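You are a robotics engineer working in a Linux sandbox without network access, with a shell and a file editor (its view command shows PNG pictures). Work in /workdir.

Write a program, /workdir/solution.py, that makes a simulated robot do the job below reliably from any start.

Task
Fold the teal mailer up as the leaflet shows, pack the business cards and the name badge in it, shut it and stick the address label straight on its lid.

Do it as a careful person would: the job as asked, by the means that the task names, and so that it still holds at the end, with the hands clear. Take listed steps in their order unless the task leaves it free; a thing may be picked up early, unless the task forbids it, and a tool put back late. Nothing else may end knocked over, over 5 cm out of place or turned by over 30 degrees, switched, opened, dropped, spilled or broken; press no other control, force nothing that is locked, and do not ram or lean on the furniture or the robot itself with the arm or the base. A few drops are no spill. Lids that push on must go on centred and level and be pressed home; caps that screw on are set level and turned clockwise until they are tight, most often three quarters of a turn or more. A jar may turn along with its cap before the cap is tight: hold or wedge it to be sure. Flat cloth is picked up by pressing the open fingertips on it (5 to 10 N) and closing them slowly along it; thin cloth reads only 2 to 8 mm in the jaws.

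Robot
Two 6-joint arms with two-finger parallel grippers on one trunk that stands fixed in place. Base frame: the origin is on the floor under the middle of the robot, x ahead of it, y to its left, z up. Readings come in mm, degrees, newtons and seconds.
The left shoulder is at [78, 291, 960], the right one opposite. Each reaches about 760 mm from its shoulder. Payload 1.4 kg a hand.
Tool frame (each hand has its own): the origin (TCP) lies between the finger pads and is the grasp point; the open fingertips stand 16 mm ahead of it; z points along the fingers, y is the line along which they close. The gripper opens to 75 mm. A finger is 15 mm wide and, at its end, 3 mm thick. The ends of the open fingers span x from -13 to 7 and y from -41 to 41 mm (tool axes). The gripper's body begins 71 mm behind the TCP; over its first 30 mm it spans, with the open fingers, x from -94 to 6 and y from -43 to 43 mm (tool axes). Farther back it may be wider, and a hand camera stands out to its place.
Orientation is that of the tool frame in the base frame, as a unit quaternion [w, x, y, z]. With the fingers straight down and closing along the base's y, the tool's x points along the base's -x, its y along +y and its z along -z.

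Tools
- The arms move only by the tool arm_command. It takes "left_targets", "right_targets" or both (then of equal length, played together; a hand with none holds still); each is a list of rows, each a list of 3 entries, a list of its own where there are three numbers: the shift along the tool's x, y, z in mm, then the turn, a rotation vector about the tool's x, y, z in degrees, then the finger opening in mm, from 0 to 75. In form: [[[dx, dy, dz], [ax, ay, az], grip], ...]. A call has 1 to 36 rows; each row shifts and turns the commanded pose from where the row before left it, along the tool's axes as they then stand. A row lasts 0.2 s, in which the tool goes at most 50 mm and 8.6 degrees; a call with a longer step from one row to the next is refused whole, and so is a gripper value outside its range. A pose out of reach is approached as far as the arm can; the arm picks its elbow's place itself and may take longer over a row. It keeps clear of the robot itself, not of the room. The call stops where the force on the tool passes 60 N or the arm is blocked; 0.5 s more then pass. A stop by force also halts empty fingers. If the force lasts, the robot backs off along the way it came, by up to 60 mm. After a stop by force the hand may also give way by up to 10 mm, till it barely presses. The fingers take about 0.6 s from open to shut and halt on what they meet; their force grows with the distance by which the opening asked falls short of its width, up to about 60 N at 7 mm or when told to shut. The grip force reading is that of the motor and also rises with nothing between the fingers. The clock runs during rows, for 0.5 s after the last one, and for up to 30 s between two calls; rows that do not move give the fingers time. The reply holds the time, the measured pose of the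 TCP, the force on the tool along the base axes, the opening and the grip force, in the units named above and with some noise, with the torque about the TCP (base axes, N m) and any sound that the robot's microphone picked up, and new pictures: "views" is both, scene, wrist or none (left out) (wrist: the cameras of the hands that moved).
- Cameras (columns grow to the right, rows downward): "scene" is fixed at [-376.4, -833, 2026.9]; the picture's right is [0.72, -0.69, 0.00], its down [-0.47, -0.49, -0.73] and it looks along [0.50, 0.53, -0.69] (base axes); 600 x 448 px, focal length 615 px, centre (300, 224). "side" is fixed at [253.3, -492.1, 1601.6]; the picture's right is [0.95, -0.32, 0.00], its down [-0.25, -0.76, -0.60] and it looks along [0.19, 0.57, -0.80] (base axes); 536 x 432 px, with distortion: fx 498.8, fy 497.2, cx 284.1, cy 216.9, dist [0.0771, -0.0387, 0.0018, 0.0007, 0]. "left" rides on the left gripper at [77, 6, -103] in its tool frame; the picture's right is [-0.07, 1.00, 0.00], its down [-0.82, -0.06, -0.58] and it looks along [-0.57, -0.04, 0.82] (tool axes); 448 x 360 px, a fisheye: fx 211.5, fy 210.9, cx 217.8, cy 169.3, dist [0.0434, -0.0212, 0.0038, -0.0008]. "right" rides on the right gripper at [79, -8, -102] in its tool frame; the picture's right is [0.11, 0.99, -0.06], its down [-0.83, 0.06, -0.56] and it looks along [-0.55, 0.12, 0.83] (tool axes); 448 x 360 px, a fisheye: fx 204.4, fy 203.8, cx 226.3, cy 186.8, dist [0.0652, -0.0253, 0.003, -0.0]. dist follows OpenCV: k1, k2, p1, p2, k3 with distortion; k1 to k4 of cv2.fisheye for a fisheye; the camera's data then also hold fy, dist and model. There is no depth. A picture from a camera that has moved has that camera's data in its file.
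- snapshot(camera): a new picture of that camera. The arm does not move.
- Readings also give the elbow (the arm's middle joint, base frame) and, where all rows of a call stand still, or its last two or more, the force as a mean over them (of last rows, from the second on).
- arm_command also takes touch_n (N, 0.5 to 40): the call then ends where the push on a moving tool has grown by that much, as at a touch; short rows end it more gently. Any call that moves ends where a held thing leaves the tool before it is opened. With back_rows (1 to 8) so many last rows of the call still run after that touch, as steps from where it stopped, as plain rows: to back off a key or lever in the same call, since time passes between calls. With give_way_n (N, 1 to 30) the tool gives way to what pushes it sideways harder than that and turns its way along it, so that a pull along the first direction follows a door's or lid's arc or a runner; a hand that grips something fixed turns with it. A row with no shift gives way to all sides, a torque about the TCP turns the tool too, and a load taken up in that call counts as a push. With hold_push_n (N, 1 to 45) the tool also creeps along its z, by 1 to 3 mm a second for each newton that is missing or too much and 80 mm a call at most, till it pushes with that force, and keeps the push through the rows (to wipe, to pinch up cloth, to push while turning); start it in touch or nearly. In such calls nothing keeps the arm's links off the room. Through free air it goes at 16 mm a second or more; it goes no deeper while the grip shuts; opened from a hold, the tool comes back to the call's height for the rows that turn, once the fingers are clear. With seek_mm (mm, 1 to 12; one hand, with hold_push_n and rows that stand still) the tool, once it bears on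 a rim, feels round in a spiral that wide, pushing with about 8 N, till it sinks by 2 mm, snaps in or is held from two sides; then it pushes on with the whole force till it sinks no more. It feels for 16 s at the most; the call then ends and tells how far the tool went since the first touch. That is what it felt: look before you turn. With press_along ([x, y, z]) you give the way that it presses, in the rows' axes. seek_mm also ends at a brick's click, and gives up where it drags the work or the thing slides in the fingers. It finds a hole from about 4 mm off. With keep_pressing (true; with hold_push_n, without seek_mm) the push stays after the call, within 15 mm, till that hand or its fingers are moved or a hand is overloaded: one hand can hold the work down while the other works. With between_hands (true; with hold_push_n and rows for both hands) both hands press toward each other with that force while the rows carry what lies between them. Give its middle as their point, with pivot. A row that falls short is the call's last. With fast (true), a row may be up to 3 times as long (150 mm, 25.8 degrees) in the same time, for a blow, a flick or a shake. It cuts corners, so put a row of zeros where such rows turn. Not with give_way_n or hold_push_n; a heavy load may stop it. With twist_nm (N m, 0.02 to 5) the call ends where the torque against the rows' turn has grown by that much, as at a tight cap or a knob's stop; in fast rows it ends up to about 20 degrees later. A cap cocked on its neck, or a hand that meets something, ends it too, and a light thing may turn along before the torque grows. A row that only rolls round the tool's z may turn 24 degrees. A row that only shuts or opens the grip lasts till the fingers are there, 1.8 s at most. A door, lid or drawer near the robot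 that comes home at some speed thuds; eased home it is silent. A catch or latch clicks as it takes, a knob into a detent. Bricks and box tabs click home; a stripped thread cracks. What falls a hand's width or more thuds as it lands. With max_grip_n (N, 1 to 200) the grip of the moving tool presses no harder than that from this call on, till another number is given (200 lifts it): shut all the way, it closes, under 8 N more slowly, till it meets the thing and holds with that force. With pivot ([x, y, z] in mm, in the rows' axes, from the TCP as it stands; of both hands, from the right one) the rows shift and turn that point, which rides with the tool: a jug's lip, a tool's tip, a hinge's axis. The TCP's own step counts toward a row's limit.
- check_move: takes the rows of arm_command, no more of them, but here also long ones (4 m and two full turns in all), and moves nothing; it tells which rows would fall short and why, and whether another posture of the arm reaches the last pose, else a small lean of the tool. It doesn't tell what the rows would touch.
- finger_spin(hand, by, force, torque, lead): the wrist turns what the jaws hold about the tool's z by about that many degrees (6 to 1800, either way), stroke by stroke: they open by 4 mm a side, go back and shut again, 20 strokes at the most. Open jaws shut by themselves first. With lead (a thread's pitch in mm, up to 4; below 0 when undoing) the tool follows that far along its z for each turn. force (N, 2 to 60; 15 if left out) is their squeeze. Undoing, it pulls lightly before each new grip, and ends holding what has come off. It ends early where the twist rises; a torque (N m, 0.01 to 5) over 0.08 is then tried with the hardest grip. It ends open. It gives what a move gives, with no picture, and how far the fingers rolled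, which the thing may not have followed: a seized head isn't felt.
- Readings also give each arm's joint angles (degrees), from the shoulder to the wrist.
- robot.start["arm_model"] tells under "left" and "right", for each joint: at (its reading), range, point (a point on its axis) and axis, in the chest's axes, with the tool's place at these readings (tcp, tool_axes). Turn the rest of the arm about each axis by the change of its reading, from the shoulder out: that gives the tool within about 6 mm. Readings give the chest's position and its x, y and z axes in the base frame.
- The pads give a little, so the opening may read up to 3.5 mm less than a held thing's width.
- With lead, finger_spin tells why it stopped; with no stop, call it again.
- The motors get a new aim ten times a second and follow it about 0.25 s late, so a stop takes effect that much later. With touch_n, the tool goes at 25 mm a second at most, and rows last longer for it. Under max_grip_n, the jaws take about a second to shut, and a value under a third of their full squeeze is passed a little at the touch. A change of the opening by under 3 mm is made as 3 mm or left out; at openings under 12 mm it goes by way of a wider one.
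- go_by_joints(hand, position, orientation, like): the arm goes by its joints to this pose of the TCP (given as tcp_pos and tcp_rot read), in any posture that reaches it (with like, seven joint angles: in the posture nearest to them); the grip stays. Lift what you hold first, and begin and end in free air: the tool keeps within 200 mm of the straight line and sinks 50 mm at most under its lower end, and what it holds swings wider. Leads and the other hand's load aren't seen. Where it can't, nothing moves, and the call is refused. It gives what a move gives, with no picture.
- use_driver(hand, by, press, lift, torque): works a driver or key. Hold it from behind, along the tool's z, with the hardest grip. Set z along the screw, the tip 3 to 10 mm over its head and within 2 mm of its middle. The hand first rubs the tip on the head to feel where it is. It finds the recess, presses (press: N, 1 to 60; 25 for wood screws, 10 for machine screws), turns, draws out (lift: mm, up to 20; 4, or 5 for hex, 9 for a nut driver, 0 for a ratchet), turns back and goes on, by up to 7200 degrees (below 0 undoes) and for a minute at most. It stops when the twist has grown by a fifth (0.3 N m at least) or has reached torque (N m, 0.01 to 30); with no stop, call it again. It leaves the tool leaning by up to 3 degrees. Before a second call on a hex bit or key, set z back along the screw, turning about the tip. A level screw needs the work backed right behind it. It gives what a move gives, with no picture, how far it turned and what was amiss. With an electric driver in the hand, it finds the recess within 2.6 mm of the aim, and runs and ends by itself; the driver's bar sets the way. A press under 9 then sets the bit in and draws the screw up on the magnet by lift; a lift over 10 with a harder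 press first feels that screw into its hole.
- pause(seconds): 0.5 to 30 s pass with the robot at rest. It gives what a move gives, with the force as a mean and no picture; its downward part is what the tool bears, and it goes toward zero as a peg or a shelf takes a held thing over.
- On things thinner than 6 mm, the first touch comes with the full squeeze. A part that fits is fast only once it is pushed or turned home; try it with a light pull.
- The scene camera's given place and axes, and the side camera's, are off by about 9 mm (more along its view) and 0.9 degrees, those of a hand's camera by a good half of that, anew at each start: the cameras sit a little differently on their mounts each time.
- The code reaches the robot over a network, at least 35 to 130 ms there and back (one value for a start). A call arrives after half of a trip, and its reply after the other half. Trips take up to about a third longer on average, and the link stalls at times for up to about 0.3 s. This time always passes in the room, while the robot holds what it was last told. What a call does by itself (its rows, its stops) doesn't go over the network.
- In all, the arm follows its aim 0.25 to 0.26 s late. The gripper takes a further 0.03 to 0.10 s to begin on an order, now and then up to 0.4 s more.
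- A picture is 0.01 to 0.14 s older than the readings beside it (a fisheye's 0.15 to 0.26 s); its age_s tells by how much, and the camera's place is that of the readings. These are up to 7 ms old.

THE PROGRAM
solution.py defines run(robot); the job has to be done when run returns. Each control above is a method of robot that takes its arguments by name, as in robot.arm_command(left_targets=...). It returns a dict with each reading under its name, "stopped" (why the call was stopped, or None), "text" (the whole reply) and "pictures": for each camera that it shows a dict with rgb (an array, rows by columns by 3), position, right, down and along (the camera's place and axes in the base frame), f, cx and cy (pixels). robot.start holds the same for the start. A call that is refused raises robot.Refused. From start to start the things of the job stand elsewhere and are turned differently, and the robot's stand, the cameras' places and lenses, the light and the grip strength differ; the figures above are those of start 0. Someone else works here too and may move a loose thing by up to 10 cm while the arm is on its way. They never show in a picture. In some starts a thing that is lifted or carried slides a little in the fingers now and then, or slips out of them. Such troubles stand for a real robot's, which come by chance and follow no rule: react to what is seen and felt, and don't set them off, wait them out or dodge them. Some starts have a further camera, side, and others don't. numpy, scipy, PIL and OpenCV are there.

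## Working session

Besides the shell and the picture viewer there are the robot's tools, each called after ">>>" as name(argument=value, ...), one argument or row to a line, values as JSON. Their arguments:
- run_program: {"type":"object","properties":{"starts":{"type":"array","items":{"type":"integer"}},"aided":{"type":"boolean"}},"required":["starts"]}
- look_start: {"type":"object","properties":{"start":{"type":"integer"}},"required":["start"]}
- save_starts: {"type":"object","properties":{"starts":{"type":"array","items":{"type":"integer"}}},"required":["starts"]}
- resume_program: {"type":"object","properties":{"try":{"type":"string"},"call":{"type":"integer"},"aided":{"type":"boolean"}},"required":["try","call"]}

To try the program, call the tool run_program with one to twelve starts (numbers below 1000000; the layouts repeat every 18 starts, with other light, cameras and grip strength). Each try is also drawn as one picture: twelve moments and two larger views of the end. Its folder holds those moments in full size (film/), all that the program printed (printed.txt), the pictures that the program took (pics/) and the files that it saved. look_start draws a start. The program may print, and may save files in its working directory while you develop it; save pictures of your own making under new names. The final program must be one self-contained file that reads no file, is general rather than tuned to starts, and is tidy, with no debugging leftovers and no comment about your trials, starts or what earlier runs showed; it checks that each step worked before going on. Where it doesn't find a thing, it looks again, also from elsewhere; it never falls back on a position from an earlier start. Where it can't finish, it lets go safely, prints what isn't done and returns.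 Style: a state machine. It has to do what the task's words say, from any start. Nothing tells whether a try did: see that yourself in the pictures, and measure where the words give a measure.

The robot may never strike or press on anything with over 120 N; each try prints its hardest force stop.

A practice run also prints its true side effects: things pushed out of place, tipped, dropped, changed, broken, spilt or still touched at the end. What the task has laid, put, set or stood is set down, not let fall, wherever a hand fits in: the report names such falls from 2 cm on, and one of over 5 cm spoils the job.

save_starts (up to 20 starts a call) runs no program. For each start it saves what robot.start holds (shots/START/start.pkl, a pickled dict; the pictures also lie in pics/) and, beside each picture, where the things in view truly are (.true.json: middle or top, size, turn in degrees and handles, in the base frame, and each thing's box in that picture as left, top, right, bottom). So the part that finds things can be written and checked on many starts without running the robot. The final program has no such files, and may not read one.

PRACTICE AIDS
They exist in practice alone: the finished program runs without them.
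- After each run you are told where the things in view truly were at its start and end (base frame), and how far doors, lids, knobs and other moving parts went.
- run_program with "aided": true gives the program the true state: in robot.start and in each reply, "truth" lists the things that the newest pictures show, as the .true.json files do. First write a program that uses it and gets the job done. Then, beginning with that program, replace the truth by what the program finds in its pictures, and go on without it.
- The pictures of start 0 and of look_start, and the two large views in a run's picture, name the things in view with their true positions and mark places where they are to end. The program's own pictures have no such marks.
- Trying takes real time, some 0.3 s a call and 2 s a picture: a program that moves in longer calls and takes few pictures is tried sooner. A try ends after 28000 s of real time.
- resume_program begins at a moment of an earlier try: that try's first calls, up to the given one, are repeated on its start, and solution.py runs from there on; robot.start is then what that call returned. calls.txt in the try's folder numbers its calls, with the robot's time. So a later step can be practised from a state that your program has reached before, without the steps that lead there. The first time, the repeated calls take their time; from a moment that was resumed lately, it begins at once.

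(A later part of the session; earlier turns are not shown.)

```bash
cd /workdir/s && cat 80_job.py
```

```text
# ---------------------------------------------------------------------------- the state machine

SITES = np.array(list(itertools.product(np.arange(335, 486, 15.0), np.arange(-240, 241, 24.0), np.arange(-114, -65, 8.0))))
OVERHANG = 28           # of the front wall over the bench's edge, for the first fold
LABEL_SEAT = shift(15, 0, WALL + CARD)
PACKING_TILTS, OVER_WALL = (36, 32, 40), 68
PATIENCE = 12           # setbacks that one state may have


class Job:
    """Each state is a method that does a part of the job, or sees it done, and names the next state."""

    def __init__(self, robot):
        self.bench = Bench()
        self.hands = Hands(robot, self.bench)
        self.eyes, self.worker = Eyes(self.hands), Worker(self.hands)
        self.slider = Slider(self.worker)
        self.state, self.visits, self.shaken = 'survey', Counter(), False
        self.peaks, self.locked, self.packed = {}, set(), set()

    @property
    def mailer(self):
        return self.bench.mailer

    def run(self):
        while self.state != 'done':
            self.visits[self.state] += 1
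            if self.visits[self.state] > PATIENCE:
                print(f'Not finished: stopped at the step "{self.state}".')
                break
            self.advance()

    def advance(self):
        try:
            if self.shaken:
                self.recover()
            self.state = getattr(self, self.state)()
        except Setback as setback:
            print(f'{self.state}: {setback}')
            self.shaken = True

    def recover(self):
        """Frees the hands after a setback and looks at the mailer anew."""
        self.free_hands()
        if self.mailer:
            self.eyes.watch(PANEL)
        self.shaken = False

    def free_hands(self):
        right = self.hands[RIGHT]
        if right.load and abs(right.width - right.load.size[Y]) > 6:
            self.eyes.note(right.load._replace(pose=shift(*place(right.pose)[:2], self.bench.height + right.load.size[Z])))
            right.load = None
        for hand in sorted(HANDS, key=lambda hand: -place(self.hands[hand].pose)[Z]):
            if self.hands[hand].load is None:
                self.worker.withdraw(hand)

    # ---- choosing where to work

    def loose_items(self):
        return [self.bench.things[name] for name in ITEMS if name not in self.packed]

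    def site_costs(self, sites):
        """How poor these places are for the mailer as it is, whatever is to be done there."""
        points = carry(sites, self.mailer.moved(np.eye(4)).edges()[0][::5])
        gaps = self.bench.distance(points, (MAILER,) + ITEMS).min(1)
        crowding = sum(distance_to_block(points, *item.block()).min(1) < 15 for item in self.loose_items())
        return 3 * np.maximum(15 - gaps, 0) + 8 * crowding

    def best_site(self, scripts, sites, fits_here, leans=LEANS):
        """The best pose for the mailer (None: where it is) and the best of the scripts to play there."""
        x, y = place(sites)[:, X], place(sites)[:, Y]
        costs = self.site_costs(sites)
        liking = 0.06 * np.abs(x - 395) + 0.025 * np.abs(y) + 0.12 * np.abs(yaw_of(sites) + 90 - 0.6 * atan(y, x))
        few = np.argsort(costs + liking)[:90:2]
        sites, costs = sites[few], costs[few] + 6 + 0.5 * liking[few]
        if fits_here:
            sites, costs = np.concatenate([sites, self.mailer.pose[None]]), np.r_[costs, 0]
        totals = np.array([costs + self.worker.judge_at_mailer(script, sites, leans)[0] + 2 * rank for rank, script in enumerate(scripts)])
        choice, site = np.unravel_index(totals.argmin(), totals.shape)
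        LOG('site', choice, place(sites[site]), yaw_of(sites[site]), totals.min(), totals[:, -1] if fits_here else '')
        return None if fits_here and site == len(sites) - 1 else sites[site], choice

    def bring_mailer(self, scripts, leans=LEANS):
        """Takes the mailer to where one of the scripts can be played, and tells which."""
        def supported(poses):
            floor = carry(poses, [(x, -HALF_DEPTH, 0) for x in (-HALF_WIDTH, HALF_WIDTH)])
            return self.bench.inset(floor).min(-1)

        sites = shift(SITES[:, 0], SITES[:, 1], place(self.mailer.pose)[Z]) @ turn(Z, SITES[:, 2])
        site, choice = self.best_site(scripts, sites[supported(sites) > 10], supported(self.mailer.pose) > 0, leans)
        if site is not None:
            self.carry_mailer(site)
        return choice

    def work_on_mailer(self, scripts, later=()):
        return self.perform(scripts[self.bring_mailer([script + list(later) for script in scripts])], later)

    def perform(self, script, later=(), path=None):
        """Makes room for a script and for the mailer's path, and plays the script; gives the hands' leans."""
        frame = self.mailer.pose
        leans = self.worker.judge_at_mailer(script + list(later), frame)[1]
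        sweeps = self.worker.sweeps(script, frame, leans)
        self.make_room(np.vstack(list(sweeps.values()) + ([] if path is None else [self.swept_by(path)])))
        for hand, spheres in sweeps.items():
            other = self.hands[OTHER[hand]]
            if sphere_gap((spheres[:, :3], spheres[:, 3]), other.spheres(other.joints, other.width, True)) < 25:
                self.eyes.park(other.hand)
        LOG('leans', leans)
        self.worker.play(script, frame, leans)
        return leans

    def swept_by(self, path):
        points = carry(path, self.mailer.moved(np.eye(4)).edges()[0][::4]).reshape(-1, 3)
        return np.c_[points, np.full(len(points), 4)]

    def carry_mailer(self, site):
        here = self.mailer.pose
        scripts = [carry_script(hand, self.mailer, inv(here) @ site) for hand in HANDS]
        script = min(scripts, key=lambda script: self.worker.judge_at_mailer(script, here)[0])
        self.perform(script, path=blend(here, site, np.linspace(0, 1, 8)))
        self.bench.mailer = self.mailer.moved(site)
        self.eyes.watch()

    def make_room(self, spheres):
        """Sets aside the items that lie in the way of these spheres (x, y, z, radius)."""
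        for item in self.loose_items():
            if (distance_to_block(spheres[:, :3], *item.block()) - spheres[:, 3]).min() < 10:
                self.set_aside(item.name, spheres)

    # ---- handling the items

    def easiest(self, options, frame, ignoring, limit=20):
        """Of (cost, script, ...) tuples, the one with the least cost and strain, or None."""
        costs = [option[0] + self.worker.judge(option[1], frame, ignoring)[0] for option in options]
        LOG('easiest', np.argmin(costs), min(costs), options[np.argmin(costs)][0])
        return options[np.argmin(costs)] if min(costs) < limit else None

    def pick_up(self, item, tilts):
        """Picks an item up, if a grip with one of these tilts is in reach; tells the grip or None."""
        options = [(rank, pick_script(RIGHT, item, on_item(item, half_turn, tilt)), half_turn, tilt)
                   for rank, tilt in enumerate(tilts) for half_turn in (0, 180)]
        flat = (MAILER,) if self.mailer['front'] < 20 else ()
        best = self.easiest(options, item.pose, (item.name,) + flat)
        if best is None:
            return None
        _, script, half_turn, tilt = best
        self.worker.play(script[:1], item.pose)
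        self.eyes.confirm(item.name, RIGHT)
        self.hands[RIGHT].squeeze = GENTLE_SQUEEZE
        self.worker.play(script[1:], item.pose)
        hold = on_item(item, 0, tilt)
        self.hands[RIGHT].load = item._replace(pose=inv(hold) @ turn(Z, half_turn))
        del self.bench.things[item.name]
        return hold

    def put_down(self, hold, seat, depth):
        item = self.hands[RIGHT].load
        self.worker.play(put_script(RIGHT, item, hold, depth), seat)
        self.hands[RIGHT].load, self.hands[RIGHT].squeeze = None, FULL_SQUEEZE
        self.eyes.note(item._replace(pose=seat @ hold @ item.pose))

    def rake(self, item):
        out = place(item.pose) - SHOULDER[RIGHT]
        options = [(abs(aside) / 5 + tilt / 10, rake_script(RIGHT, item, atan(out[Y], out[X]) - yaw_of(item.pose) + aside, tilt, roll))
                   for aside in (0, -15, 15) for tilt in range(20, 61, 4) for roll in (0, 90, -90)]
        best = self.easiest(options, item.pose, (item.name,), 60)
        if best is None:
            raise Setback(f'the {item.name} cannot be reached')
        self.worker.play(best[1], item.pose)
        self.eyes.note(item._replace(pose=shift(*-90 * unit(out * [1, 1, 0])) @ item.pose))

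    def set_aside(self, name, spheres):
        """Lays an item where it is easy to pick up and clear of these spheres."""
        self.eyes.park(LEFT)
        for _ in range(4):
            item = self.eyes.find(name, RIGHT)
            hold = self.pick_up(item, (20, 30, 10, 0, 38, -10, 45))
            if hold is not None:
                break
            self.rake(item)
        else:
            raise Setback(f'the {name} cannot be picked up')
        spots = level_points(np.arange(260, 640, 15.0), np.arange(-620, 60, 15.0), self.bench.height + item.size[Z]).reshape(-1, 3)
        out = (spots - SHOULDER[RIGHT]) * [1, 1, 0]
        seats = shift(*spots.T) @ turn(Z, atan(out[:, Y], out[:, X]))
        corners = carry(seats, item._replace(pose=np.eye(4)).corners()[1::2])
        low = spheres[spheres[:, Z] - spheres[:, 3] < self.bench.height + 40]
        room = np.min([self.bench.distance(corners).min(1), self.bench.distance(spots) - 25, self.bench.inset(corners).min(1) + 15,
                       [(distance_to_block(low[:, :3], seat, item.size / 2) - low[:, 3]).min() for seat in seats]], 0)
        costs = (0.03 * np.maximum(55 - room, 0) ** 2 + 0.04 * np.abs(norm(out, axis=1) - 430) + 0.01 * spots[:, Y]
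                 + self.worker.judge(put_script(RIGHT, item, hold, 35), seats, ())[0])
        LOG('aside', name, spots[costs.argmin()], costs.min(), room[costs.argmin()])
        self.put_down(hold, seats[costs.argmin()], 35)

    def lock_side(self, hand, leans):
        """Levers on a rolled side wall till its tabs click, and lets it go; tells whether they did."""
        arm, clicks = self.hands[hand], self.hands.clicks
        for step in lever_steps(hand):
            home = self.hands.clicks >= clicks + 2
            self.worker.play([step], self.mailer.pose, leans)
            if home:
                break
        self.hands.wait(6)
        slid = place(arm.pose - self.mailer.pose @ astride_side(hand, 98, 31, 0))
        self.bench.mailer = self.mailer.moved(shift(*slid[:2], 0) @ self.mailer.pose)
        self.hands.let_go(hand, 18)
        self.worker.play(leave_side(hand, arm.width), self.mailer.pose, leans)
        return self.hands.clicks > clicks

    def next_peak(self, crease, usual, wanted, most):
        """How far to overbend a crease: as usual at first, then by what the last bend fell short."""
        if crease in self.peaks and self.mailer[crease] > wanted - 30:
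            usual = max(usual, self.peaks[crease] + (wanted - self.mailer[crease]) / SPRING)
        self.peaks[crease] = min(usual, most)
        return self.peaks[crease]

    # ---- the states

    def survey(self):
        self.eyes.survey()
        return 'lay_out_blank'

    def lay_out_blank(self):
        """Slides the blank till its front wall juts out over the bench's edge, and makes the first fold."""
        def overhangs(poses):
            return -self.bench.inset(carry(poses, [(x, -HALF_DEPTH - WALL, 0) for x in (-55, 55)]))

        if self.mailer['front'] > 50:
            return 'lift_lid'
        facing_edge = turn(Z, yaw_of(self.bench.corner) - 90)
        sites = shift(400, np.arange(-260, 261, 10.0), place(self.mailer.pose)[Z]) @ facing_edge
        sites = sites @ shift(0, overhangs(sites).mean(1) - OVERHANG, 0)
        scripts = [first_fold_script(hand, self.mailer, tilt) for tilt in (30, 24, 18) for hand in HANDS]
        here = overhangs(self.mailer.pose)
        site, choice = self.best_site(scripts, sites, self.mailer['front'] > 20 or (here.min() > 16 and here.max() < 55))
        if site is None:
            self.perform(scripts[choice])
            self.peaks['front'] = FIRST_PEAK + 4
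            self.eyes.watch(['front'])
        else:
            path = self.slider.path(site)
            self.make_room(self.swept_by(path) + [0, 0, 0, 10])
            self.slider.slide(path)
            self.eyes.watch()
        return 'lay_out_blank'

    def lift_lid(self):
        if self.mailer['back'] > 16:
            return 'fold_back'
        self.work_on_mailer([lift_lid_script(hand, self.mailer) for hand in (RIGHT, LEFT)])
        self.eyes.watch(['back', 'front'])
        return 'lift_lid'

    def fold_back(self):
        if self.mailer['back'] > 83 or (self.mailer['back'] > 75 and self.peaks.get('back') == 174):
            return 'fold_front'
        peak = self.next_peak('back', 157, 87, 174)
        self.work_on_mailer([back_script(hand, self.mailer, peak, 86) for hand in (RIGHT, LEFT)])
        self.eyes.watch(['back', 'front'])
        return 'fold_back'

    def fold_front(self):
        if self.mailer['front'] > 83 or (self.mailer['front'] > 75 and self.peaks['front'] == 168):
            return 'fold_ears' if self.mailer['back'] > 80 or self.peaks['back'] == 174 else 'fold_back'
        peak = self.next_peak('front', 135, 87, 168)
        self.work_on_mailer([front_script(hand, self.mailer, peak, 87) for hand in HANDS])
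        self.eyes.watch(['front'])
        return 'fold_front'

    def fold_ears(self):
        for hand in HANDS:
            peaks = {end: self.next_peak(f'{hand} {end} ear', usual, 93, 162) for end, usual in (('back', 154), ('front', 144))
                     if hand not in self.locked and self.mailer[f'{hand} {end} ear'] < 84}
            if peaks:
                self.work_on_mailer([ears_script(hand, self.mailer, peaks)])
                self.eyes.watch([f'{hand} back ear', f'{hand} front ear'])
                return 'fold_ears'
        return 'fold_sides'

    def fold_sides(self):
        for hand in (RIGHT, LEFT):
            if hand not in self.locked:
                leans = self.work_on_mailer([side_script(hand, self.mailer)], lever_steps(hand)[:4])
                clicked = self.lock_side(hand, leans)
                self.eyes.watch([f'{hand} {part}' for part in ('outer', 'top', 'inner')])
                if clicked and self.mailer[f'{hand} outer'] > 80:
                    self.locked.add(hand)
                return 'fold_sides'
        return 'pack'

    def pack(self):
        for item in self.loose_items():
            seat = seat_in_mailer(item)
            self.bring_mailer([put_script(RIGHT, item, on_item(item, 0, PACKING_TILTS[0]), OVER_WALL, seat)], NO_LEAN)
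            self.eyes.park(LEFT)
            hold = self.pick_up(self.eyes.find(item.name, RIGHT), PACKING_TILTS)
            if hold is None:
                self.set_aside(item.name, self.swept_by(self.mailer.pose[None]))
                return 'pack'
            self.eyes.watch(hands=[LEFT])
            self.eyes.park(LEFT)
            self.put_down(hold, self.mailer.pose @ seat, OVER_WALL)
            self.packed.add(item.name)
            self.eyes.watch()
            return 'pack'
        return 'fold_wings'

    def fold_wings(self):
        for hand in HANDS:
            if self.mailer[f'{hand} wing'] < 92:
                self.work_on_mailer([wing_script(hand, self.mailer, self.next_peak(f'{hand} wing', 174, 98, 195))])
                self.eyes.watch([f'{hand} wing'])
                return 'fold_wings'
        return 'fold_flap'

    def fold_flap(self):
        if self.mailer['flap'] > 45:
            return 'shut'
        self.work_on_mailer([flap_script(hand, self.mailer, 110) for hand in HANDS])
        self.eyes.watch(['flap'])
        return 'fold_flap'

    def shut(self):
        if self.mailer['lid'] > 70:
            return 'stick_label'
        self.work_on_mailer([shut_script(hand, self.mailer) for hand in (RIGHT, LEFT)])
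        self.eyes.watch(['lid', 'flap'])
        return 'shut'

    def stick_label(self):
        self.eyes.park(RIGHT)
        label = self.eyes.find(LABEL, LEFT)
        options = []
        for swing, side in itertools.product(range(-75, 76, 15), (1, -1)):
            seats = self.mailer.pose @ LABEL_SEAT @ turn(Z, np.array([90, -90]))
            strains = self.worker.judge(sum(lay_script(LEFT, swing, side), []), seats, (MAILER,) + ITEMS)[0]
            options += [(strains.min() + 0.25 * abs(swing) + 0.4 * (pitch - 30), peel_script(LEFT, swing, pitch, side),
                         swing, side, (90, -90)[strains.argmin()], pitch) for pitch in range(30, 56, 5)]
        _, peel, swing, side, yaw, pitch = self.easiest(options, label.pose, (LABEL,), np.inf)
        LOG('label', swing, side, yaw, pitch)
        self.worker.play(peel, label.pose)
        self.hands[LEFT].load = label._replace(pose=inv(on_label(-27, 0, swing, 0, side)))
        del self.bench.things[LABEL]
        seat = self.mailer.pose @ LABEL_SEAT @ turn(Z, yaw)
        hover, lay, leave = lay_script(LEFT, swing, side)
        self.worker.play(hover + lay, seat)
        self.hands[LEFT].load = None
        high, on = (leaning(RIGHT, *place(LABEL_SEAT @ turn(Z, yaw) @ shift(16, 0, z)), 0.9) for z in (35, 1))
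        self.worker.play([Step(RIGHT, [Way(high), Way(on), Way(on, force=down(6))], True)], self.mailer.pose)
        self.worker.play(leave, seat)
        self.worker.play([Step(RIGHT, [Way(on), Way(high)])], self.mailer.pose)
        self.eyes.park(LEFT)
        for x, y in ((-5, 0), (-28, -16), (-28, 16), (28, 16), (28, -16)):
            self.worker.play(press_steps(RIGHT, *place(LABEL_SEAT @ turn(Z, yaw) @ shift(x, y, 0))[:2], 5), self.mailer.pose)
        self.eyes.watch()
        return 'done'


def run(robot):
    Job(robot).run()
```

```bash
cd /workdir/s && cat 10_head.py 30_mailer.py 60_motion.py
```

```text
"""Folds the teal mailer, packs it, shuts it and labels it.

The job is a state machine (class Job, at the end of the file). Lengths are in mm, angles in
degrees, forces in N, and poses are 4x4 matrices. A hand's pose is that of its fingertips.
The mailer's frame lies in the middle of its floor: x to its right, y toward its lid, z up.
"""
import itertools
from collections import Counter, namedtuple

import cv2
import numpy as np
from scipy import ndimage, optimize
from scipy.sparse import csgraph, csr_matrix
from scipy.spatial.transform import Rotation

LEFT, RIGHT = 'left', 'right'
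HANDS = (LEFT, RIGHT)
SIDE = {LEFT: -1, RIGHT: 1}
OTHER = {LEFT: RIGHT, RIGHT: LEFT}
X, Y, Z = 0, 1, 2
UP = np.array([0.0, 0.0, 1.0])
inv, norm = np.linalg.inv, np.linalg.norm


class Setback(Exception):
    """A step did not go as meant; the state machine clears the hands and looks again."""


# ------------------------------------------------------------------------------------ geometry

def sin(degrees):
    return np.sin(np.radians(degrees))


def cos(degrees):
    return np.cos(np.radians(degrees))


def atan(y, x):
    return np.degrees(np.arctan2(y, x))


def wrap(degrees, period=360):
    return (degrees + period / 2) % period - period / 2


def unit(v):
    return np.asarray(v, float) / (norm(v, axis=-1, keepdims=True) + 1e-12)


def turn(axis, degrees):
    pose = np.zeros(np.shape(degrees) + (4, 4)) + np.eye(4)
    i, j = (axis + 1) % 3, (axis + 2) % 3
    pose[..., i, i] = pose[..., j, j] = cos(degrees)
    pose[..., j, i] = sin(degrees)
    pose[..., i, j] = -pose[..., j, i]
    return pose


def shift(x, y, z):
    pose = np.zeros(np.broadcast(x, y, z).shape + (4, 4)) + np.eye(4)
    pose[..., 0, 3], pose[..., 1, 3], pose[..., 2, 3] = x, y, z
    return pose


def spin(rotvec):
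    pose = np.zeros(np.shape(rotvec)[:-1] + (4, 4)) + np.eye(4)
    pose[..., :3, :3] = Rotation.from_rotvec(np.radians(rotvec)).as_matrix()
    return pose


def rotvec_of(pose):
    return np.degrees(Rotation.from_matrix(pose[..., :3, :3]).as_rotvec())


def facing(z, x):
    """The orientation with this z axis and with its x axis as near to x as can be."""
    pose = np.eye(4)
    pose[:3, 2] = unit(z)
    pose[:3, 1] = unit(np.cross(z, x))
    pose[:3, 0] = np.cross(pose[:3, 1], pose[:3, 2])
    return pose


def place(pose):
    return pose[..., :3, 3]


def yaw_of(pose):
    return atan(pose[..., 1, 0], pose[..., 0, 0])


def carry(pose, points):
    """Points (n, 3) given in a pose's frame, in the frame that holds the pose."""
    return np.asarray(points, float) @ np.swapaxes(pose[..., :3, :3], -1, -2) + pose[..., None, :3, 3]


def nudge(pose, change):
    """A pose shifted by change[:3] and turned about its own origin by change[3:]."""
    moved = spin(change[3:6]) @ pose
    moved[:3, 3] = place(pose) + change[:3]
    return moved


def blend(a, b, fractions):
    """Poses along the straight way from a to b."""
    fractions = np.asarray(fractions, float)[:, None]
    poses = a @ spin(fractions * rotvec_of(inv(a) @ b))
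    poses[:, :3, 3] = place(a) + fractions * (place(b) - place(a))
    return poses


def apart(a, b):
    """Distance and angle between two poses."""
    return norm(place(a) - place(b)), norm(rotvec_of(inv(a) @ b))


def distance_to_block(points, pose, half_size):
    beyond = np.abs((points - place(pose)) @ pose[:3, :3]) - half_size
    return norm(np.maximum(beyond, 0), axis=-1) + np.minimum(beyond.max(-1), 0)


def level_points(xs, ys, height):
    return np.stack(np.meshgrid(xs, ys, height, indexing='ij'), -1)[:, :, 0]


def along_edges(corners, step):
    """Points along a flat polygon's edges, and the outward normals there."""
    corners = np.c_[corners, np.zeros(len(corners))]
    ahead = np.roll(corners, -1, 0)
    sense = np.sign(np.cross(corners, ahead)[:, 2].sum())
    points, normals = [], []
    for a, b in zip(corners, ahead):
        count = max(1, int(norm(b - a) / step))
        points += [a + (b - a) * (k + 0.5) / count for k in range(count)]
        normals += [sense * np.cross(unit(b - a), UP)] * count
    return np.array(points), np.array(normals)


# ---------------------------------------------------------------------------------- the mailer

CARD = 2.2                                  # thickness
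HALF_WIDTH, HALF_DEPTH, WALL = 100.6, 55.0, 57.8
LID_DEPTH, LID_HALF_WIDTH, FLAP = 107.9, 92.6, 51.8
BLANK_MIDDLE, BLANK_RADIUS = (0, 44, 0), 238.0      # the smallest circle round the flat blank
BLANK_BALANCE = (0, 58, 0)
Panel = namedtuple('Panel', 'name parent hinge axis corners')


def die_cut():
    """The panels as they lie in the flat blank, each after the one that it hangs on."""
    def both_halves(half):
        return half + [(-x, y) for x, y in half[::-1] if x]

    forward, backward = np.array([1, 0, 0]), np.array([-1, 0, 0])
    panels = [
        Panel('floor', None, (0, 0, 0), forward, both_halves([(100.6, -55), (100.6, 55)])),
        Panel('front', 'floor', (0, -55, 0), backward,
              both_halves([(98.4, -55), (98.4, -112.7), (10, -112.7), (7, -105.7), (0, -102.7)])),
        Panel('back', 'floor', (0, 55, 0), forward, both_halves([(98.4, 55), (98.4, 112.8)])),
        Panel('lid', 'back', (0, 112.8, 0), forward, both_halves([(92.6, 112.8), (92.6, 220.7)])),
        Panel('flap', 'lid', (0, 220.7, 0), forward,
              both_halves([(87, 220.7), (87, 252), (85, 261), (78, 269), (68, 272.5)]))]
    ear = np.array([(98.4, 57.5), (146.7, 57.5), (146.7, 95.5), (122, 109.5), (98.4, 111.3)])
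    wing = [(92.6, 115.5), (104, 118), (116, 126), (128, 140), (140, 158), (140, 198.5), (92.6, 216)]
    for side, s in SIDE.items():
        for name, parent, corners in (
                ('front ear', 'front', ear * [1, -1]), ('back ear', 'back', ear), ('wing', 'lid', wing),
                ('outer', 'floor', [(100.6, -55), (158.8, -55), (158.8, 55), (100.6, 55)]),
                ('top', side + ' outer', [(158.8, -53), (163.7, -53), (163.7, 53), (158.8, 53)]),
                ('inner', side + ' top', [(163.7, -52.7), (220.3, -49), (220.3, 49), (163.7, 52.7)])):
            corners = np.array(corners) * [s, 1]
            panels.append(Panel(f'{side} {name}', parent, (corners[0, 0], 0, 0), np.array([0, -s, 0]), corners))
    return panels


PANELS = die_cut()
PANEL = {panel.name: index for index, panel in enumerate(PANELS)}
HINGES = np.array([panel.hinge for panel in PANELS], float)
HINGE_AXES = np.array([panel.axis for panel in PANELS], float)


def hangs_on(index):
    """The creases that move a panel."""
    parent = PANELS[index].parent
    return [index] + hangs_on(PANEL[parent]) if parent else []


MOVED_BY = np.array([[crease in hangs_on(index) for crease in PANEL.values()] for index in PANEL.values()])
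EDGES = [along_edges(panel.corners, 4) for panel in PANELS]
EDGE_POINTS, EDGE_NORMALS = (np.vstack(part) for part in zip(*EDGES))
EDGE_PANEL = np.concatenate([[index] * len(points) for index, (points, _) in enumerate(EDGES)])


class Mailer:
    """The mailer's pose and the angle of each crease (0: flat)."""

    def __init__(self, pose, angles=None):
        self.pose = pose
        self.angles = np.zeros(len(PANELS)) if angles is None else angles
        folds = shift(*HINGES.T) @ spin(HINGE_AXES * self.angles[:, None]) @ shift(*-HINGES.T)
        frames = []
        for panel, fold in zip(PANELS, folds):
            frames.append(frames[PANEL[panel.parent]] @ fold if panel.parent else pose)
        self.frames = np.array(frames)

    def __getitem__(self, name):
        return self.angles[PANEL[name]]

    def folded(self, changes):
        angles = self.angles.copy()
        for name, angle in changes.items():
            angles[PANEL[name]] = angle
        return Mailer(self.pose, angles)

    def moved(self, pose):
        return Mailer(pose, self.angles)

    def edges(self):
        """Points on all panels' edges, with the outward direction and the panel's normal."""
        frames = self.frames[EDGE_PANEL]
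        points, outward = (np.einsum('nij,nj->ni', frames[:, :3, :3], v) for v in (EDGE_POINTS, EDGE_NORMALS))
        return points + place(frames), outward, frames[:, :3, 2]

    def blocks(self):
        blocks = []
        for panel, frame in zip(PANELS, self.frames):
            low, high = np.min(panel.corners, 0), np.max(panel.corners, 0)
            blocks.append((frame @ shift(*(low + high) / 2, 0), np.r_[(high - low) / 2, CARD / 2]))
        return blocks


# -------------------------------------------------------------------------------------- moving

Way = namedtuple('Way', 'pose grip force speed', defaults=(0.0, (0, 0, 0), 12.0))
Way.__doc__ = """A waypoint: fingertip pose, opening, force to exert, and mm a row on the way there."""
ROW_SHIFT, ROW_TURN, CALL_ROWS = 48.0, 8.3, 36
FULL_SQUEEZE, GENTLE_SQUEEZE = 200, 12


class Arm:
    """One arm: what it was told, what it reads, and how its readings differ from the truth."""

    def __init__(self, hand, reply):
        self.hand = hand
        self.errors = ERROR_MEAN.copy()
        self.white = white_of(reply['pictures'][hand]['rgb'])
        self.squeeze = FULL_SQUEEZE
        self.load = None                        # the thing held, posed in the fingertips' frame
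        self.read(reply)
        self.aim = Way(self.pose, WIDE_OPEN)
        self.restart()

    def read(self, reply):
        w, x, y, z = reply[self.hand + '_tcp_rot']
        self.reading = (shift(*reply[self.hand + '_tcp_pos']) @ spin(np.degrees(Rotation.from_quat([x, y, z, w]).as_rotvec()))
                        @ shift(0, 0, TIP_BEYOND_TCP))
        self.joints = joints_for(self.hand, self.reading)[0]
        self.width, self.grip_force = reply[self.hand + '_gripper_width'], reply[self.hand + '_gripper_force']

    def restart(self):
        """Takes the measured pose as the commanded one, as the robot does after a stop."""
        self.command, self.wanted, self.lead = self.reading, self.joints, np.zeros(6)
        self.aim = Way(self.pose, self.aim.grip)

    @property
    def pose(self):
        return true_tip_pose(self.hand, self.joints, self.errors)

    def joints_to_reach(self, poses):
        """The motor angles at which the fingertips truly are at these poses."""
        joints = joints_for(self.hand, poses)[0]
        for _ in range(3):
            nominal = tip_pose(self.hand, joints) @ inv(true_tip_pose(self.hand, joints, self.errors)) @ poses
            joints = joints_for(self.hand, nominal)[0]
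        return joints

    def view(self, picture):
        view = View(picture, self.white)
        view.hand, view.joints, view.reading = self.hand, self.joints, self.reading
        self.correct(view)
        return view

    def correct(self, view):
        view.pose = true_camera_pose(self.hand, view.joints, view.told_pose, self.errors)

    def spheres(self, joints, grip, upper_arm=False):
        """The spheres that cover the arm and what it holds."""
        centres, radii = body_spheres(self.hand, joints, grip, upper_arm)
        if self.load is None:
            return centres, radii
        return np.concatenate([centres, carry(tip_pose(self.hand, joints), self.load.corners())], -2), np.r_[radii, [10] * 8]

    def commands(self, ways):
        """Poses to command for these row-sized steps, led ahead for friction and for the force."""
        joints = self.joints_to_reach(np.array([way.pose for way in ways]))
        frames = link_frames(self.hand, joints)
        torques = joint_torques(self.hand, frames, place(frames[:, 6]), [way.force for way in ways])
        led = joints + torques / JOINT_STIFFNESS
        for row, wanted in zip(led, joints):
            change = wanted - self.wanted
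            self.lead = self.lead + np.clip(np.sign(change) * JOINT_DRAG - self.lead, -np.abs(change), np.abs(change))
            self.wanted = wanted
            row += self.lead
        self.aim = ways[-1]
        return tip_pose(self.hand, np.clip(led, JOINT_LOW + 0.7, JOINT_HIGH - 0.7))

    def row_toward(self, pose, grip):
        """One row that goes as far toward a commanded pose as a row may, and whether it arrives."""
        tcp = shift(0, 0, -TIP_BEYOND_TCP)
        step = inv(self.command @ tcp) @ pose @ tcp
        offset, rotvec = place(step), rotvec_of(step)
        excess = max(1.0, norm(offset) / ROW_SHIFT, norm(rotvec) / ROW_TURN)
        self.command = self.command @ tcp @ shift(*offset / excess) @ spin(rotvec / excess) @ inv(tcp)
        return [(offset / excess).tolist(), (rotvec / excess).tolist(), float(np.clip(grip, 0, WIDE_OPEN))], excess == 1


def in_rows(starts, plans):
    """Cuts the hands' waypoints into steps of one row each, in step with each other."""
    steps = {hand: [] for hand in plans}
    last = dict(starts)
    for ways in zip(*plans.values()):
        legs = [(last[hand], way) for hand, way in zip(plans, ways)]
        count = 1
        for a, b in legs:
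            distance, angle = apart(a.pose, b.pose)
            count = max(count, distance / b.speed, angle / min(7.5, 0.6 * b.speed), norm(np.subtract(a.force, b.force)) / 3)
        fractions = np.linspace(0, 1, int(np.ceil(count - 1e-6)) + 1)[1:]
        for hand, (a, b) in zip(plans, legs):
            steps[hand] += [Way(pose, b.grip, a.force + part * np.subtract(b.force, a.force))
                            for pose, part in zip(blend(a.pose, b.pose, fractions), fractions)]
            last[hand] = b
    return steps


class Hands:
    """Both arms, moved in true fingertip poses and kept clear of what the bench model holds."""

    def __init__(self, robot, bench):
        self.robot, self.bench = robot, bench
        self.arms = {hand: Arm(hand, robot.start) for hand in HANDS}
        self.random = np.random.default_rng(0)
        self.clicks = 0

    def __getitem__(self, hand):
        return self.arms[hand]

    def take(self, reply):
        for arm in self.arms.values():
            if arm.hand + '_tcp_pos' in reply:
                arm.read(reply)
        self.clicks += str(reply.get('heard', '')).count('click')
        return reply

    def look(self, hand):
        return self[hand].view(self.take(self.robot.snapshot(camera=hand))['pictures'][hand])

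    def wait(self, seconds):
        self.take(self.robot.pause(seconds=seconds))

    def play(self, steps):
        """Sends row-sized steps in one call; tells how many of them were done."""
        commands = {hand: self[hand].commands(ways) for hand, ways in steps.items()}
        rows, origins = {hand: [] for hand in steps}, []
        done = 0
        while done < len(next(iter(steps.values()))) and len(origins) < CALL_ROWS:
            arrived = True
            for hand, ways in steps.items():
                row, there = self[hand].row_toward(commands[hand][done], ways[done].grip)
                rows[hand].append(row)
                arrived &= there
            origins.append(done)
            done += arrived
        reply = self.take(self.robot.arm_command(max_grip_n=min(self[hand].squeeze for hand in rows),
                                                 **{hand + '_targets': rows[hand] for hand in rows}))
        short = [hand for hand in steps if any(key.startswith(hand) and 'reach' in key for key in reply)]
        if not reply['stopped'] and not short:
            return done
        for hand in HANDS if reply['stopped'] else short:
            self[hand].restart()
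        if 'left the tool' not in str(reply['stopped']):
            raise Setback(reply['stopped'] or 'a pose was out of reach')
        row = [int(word) for word in reply['stopped'].split() if word.isdigit()] + [1]
        return origins[min(row[0], len(origins)) - 1] + 1

    def together(self, plans):
        """Moves the hands through their waypoints, of which each has equally many."""
        steps = in_rows({hand: self[hand].aim for hand in plans}, plans)
        while any(steps.values()):
            done = self.play({hand: ways[:CALL_ROWS] for hand, ways in steps.items()})
            steps = {hand: ways[done:] for hand, ways in steps.items()}

    def follow(self, hand, ways):
        self.together({hand: ways})

    def settle(self, hand, tolerance=1.5):
        """Leads the command on, in free air, till the hand has really arrived."""
        arm = self[hand]
        for _ in range(2):
            if apart(arm.pose, arm.aim.pose)[0] < tolerance:
                return
            arm.lead = np.clip(arm.lead + 0.8 * (arm.wanted - arm.joints), -1.5, 1.5)
            self.follow(hand, [arm.aim])

    def let_go(self, hand, slack):
        """Halves a hand's push and squeeze without moving it, opens the jaws, and ends the push."""
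        arm = self[hand]
        here, opening = arm.pose, min(arm.width + slack, WIDE_OPEN)
        eased = Way(blend(arm.aim.pose, here, [0.55])[0], max(arm.width - 3.2, arm.aim.grip), 0.5 * np.array(arm.aim.force))
        self.follow(hand, [eased] * 2 + [eased._replace(grip=opening)] * 3 + [Way(here, opening)])

    def clearance(self, hand, joints, grip):
        """The least gap between an arm at these angles and anything else."""
        other = self[OTHER[hand]]
        spheres = self[hand].spheres(joints, grip)
        return np.minimum(self.bench.clearance(*spheres),
                          sphere_gap(spheres, other.spheres(joints_for(other.hand, other.pose)[0], other.width, True)))

    def route(self, hand, goal, grip, margin):
        """A clear way through joint space to a pose, as a list of joint angles, or None."""
        ends = np.array([self[hand].aim.pose, goal])
        count = 260
        vias = blend(*ends, np.clip(self.random.uniform(-0.3, 1.3, count), 0, 1))
        vias[:, :3, 3] += (self.random.normal([-20, -30 * SIDE[hand], 70], 70, (count, 3))
                           * self.random.uniform(0.2, 1.6, (count, 1)))
        backed = [pose for d in (25, 60, 110) for end in ends for pose in (shift(0, 0, d) @ end, end @ shift(0, 0, -d))]
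        nodes, reach = joints_for(hand, np.concatenate([ends, backed, vias]))
        gaps = self.clearance(hand, nodes, grip)

        def is_clear(joints):
            away = norm(place(tip_pose(hand, joints))[:, None] - place(ends), axis=-1)
            return self.clearance(hand, joints, grip) > np.minimum((gaps[:2] - 3 + 0.2 * away).min(1), margin)

        nodes = nodes[(is_clear(nodes) & (reach > 7)) | (np.arange(len(nodes)) < 2)]
        tips = place(tip_pose(hand, nodes))
        lengths = norm(tips[:, None] - tips, axis=-1) + 2 * np.abs(nodes[:, None] - nodes).max(-1)
        costs, checked = lengths + 60, set()
        for _ in range(500):
            total, before = csgraph.dijkstra(costs, indices=0, return_predecessors=True)
            if np.isinf(total[1]):
                break
            chain = [1]
            while chain[0]:
                chain.insert(0, before[chain[0]])
            for a, b in zip(chain, chain[1:]):
                if (a, b) not in checked and not is_clear(np.linspace(nodes[a], nodes[b], int(lengths[a, b] / 14) + 3)).all():
                    costs[a, b] = costs[b, a] = np.inf
                    costs[:, [node for node in (a, b) if node > 1]] += 12
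                    break
                checked.add((a, b))
            else:
                return nodes[chain]
        return None

    def go(self, hand, pose, grip=None, speed=36.0):
        """Takes a hand through free air to a pose."""
        grip = self[hand].aim.grip if grip is None else grip
        if joints_for(hand, pose)[1] < -3:
            raise Setback('a pose is out of reach')
        for margin in (22, 12, 6):
            route = self.route(hand, pose, grip, margin)
            if route is not None:
                break
        else:
            raise Setback('there is no clear way')
        poses = tip_pose(hand, np.vstack([np.linspace(a, b, 120) for a, b in zip(route, route[1:])]))
        steps = inv(poses[:-1]) @ poses[1:]
        effort = np.r_[0, np.cumsum(np.maximum(norm(place(steps), axis=1) / speed, norm(rotvec_of(steps), axis=1) / 7.2))]
        paces = np.r_[0.35, 0.7, np.ones(int(effort[-1])), 0.6, 0.3, 0.1]
        marks = np.searchsorted(effort, np.cumsum(paces)[:-1] / paces.sum() * effort[-1])
        self.follow(hand, [Way(step, grip, speed=ROW_SHIFT) for step in list(poses[marks]) + [pose]])
```

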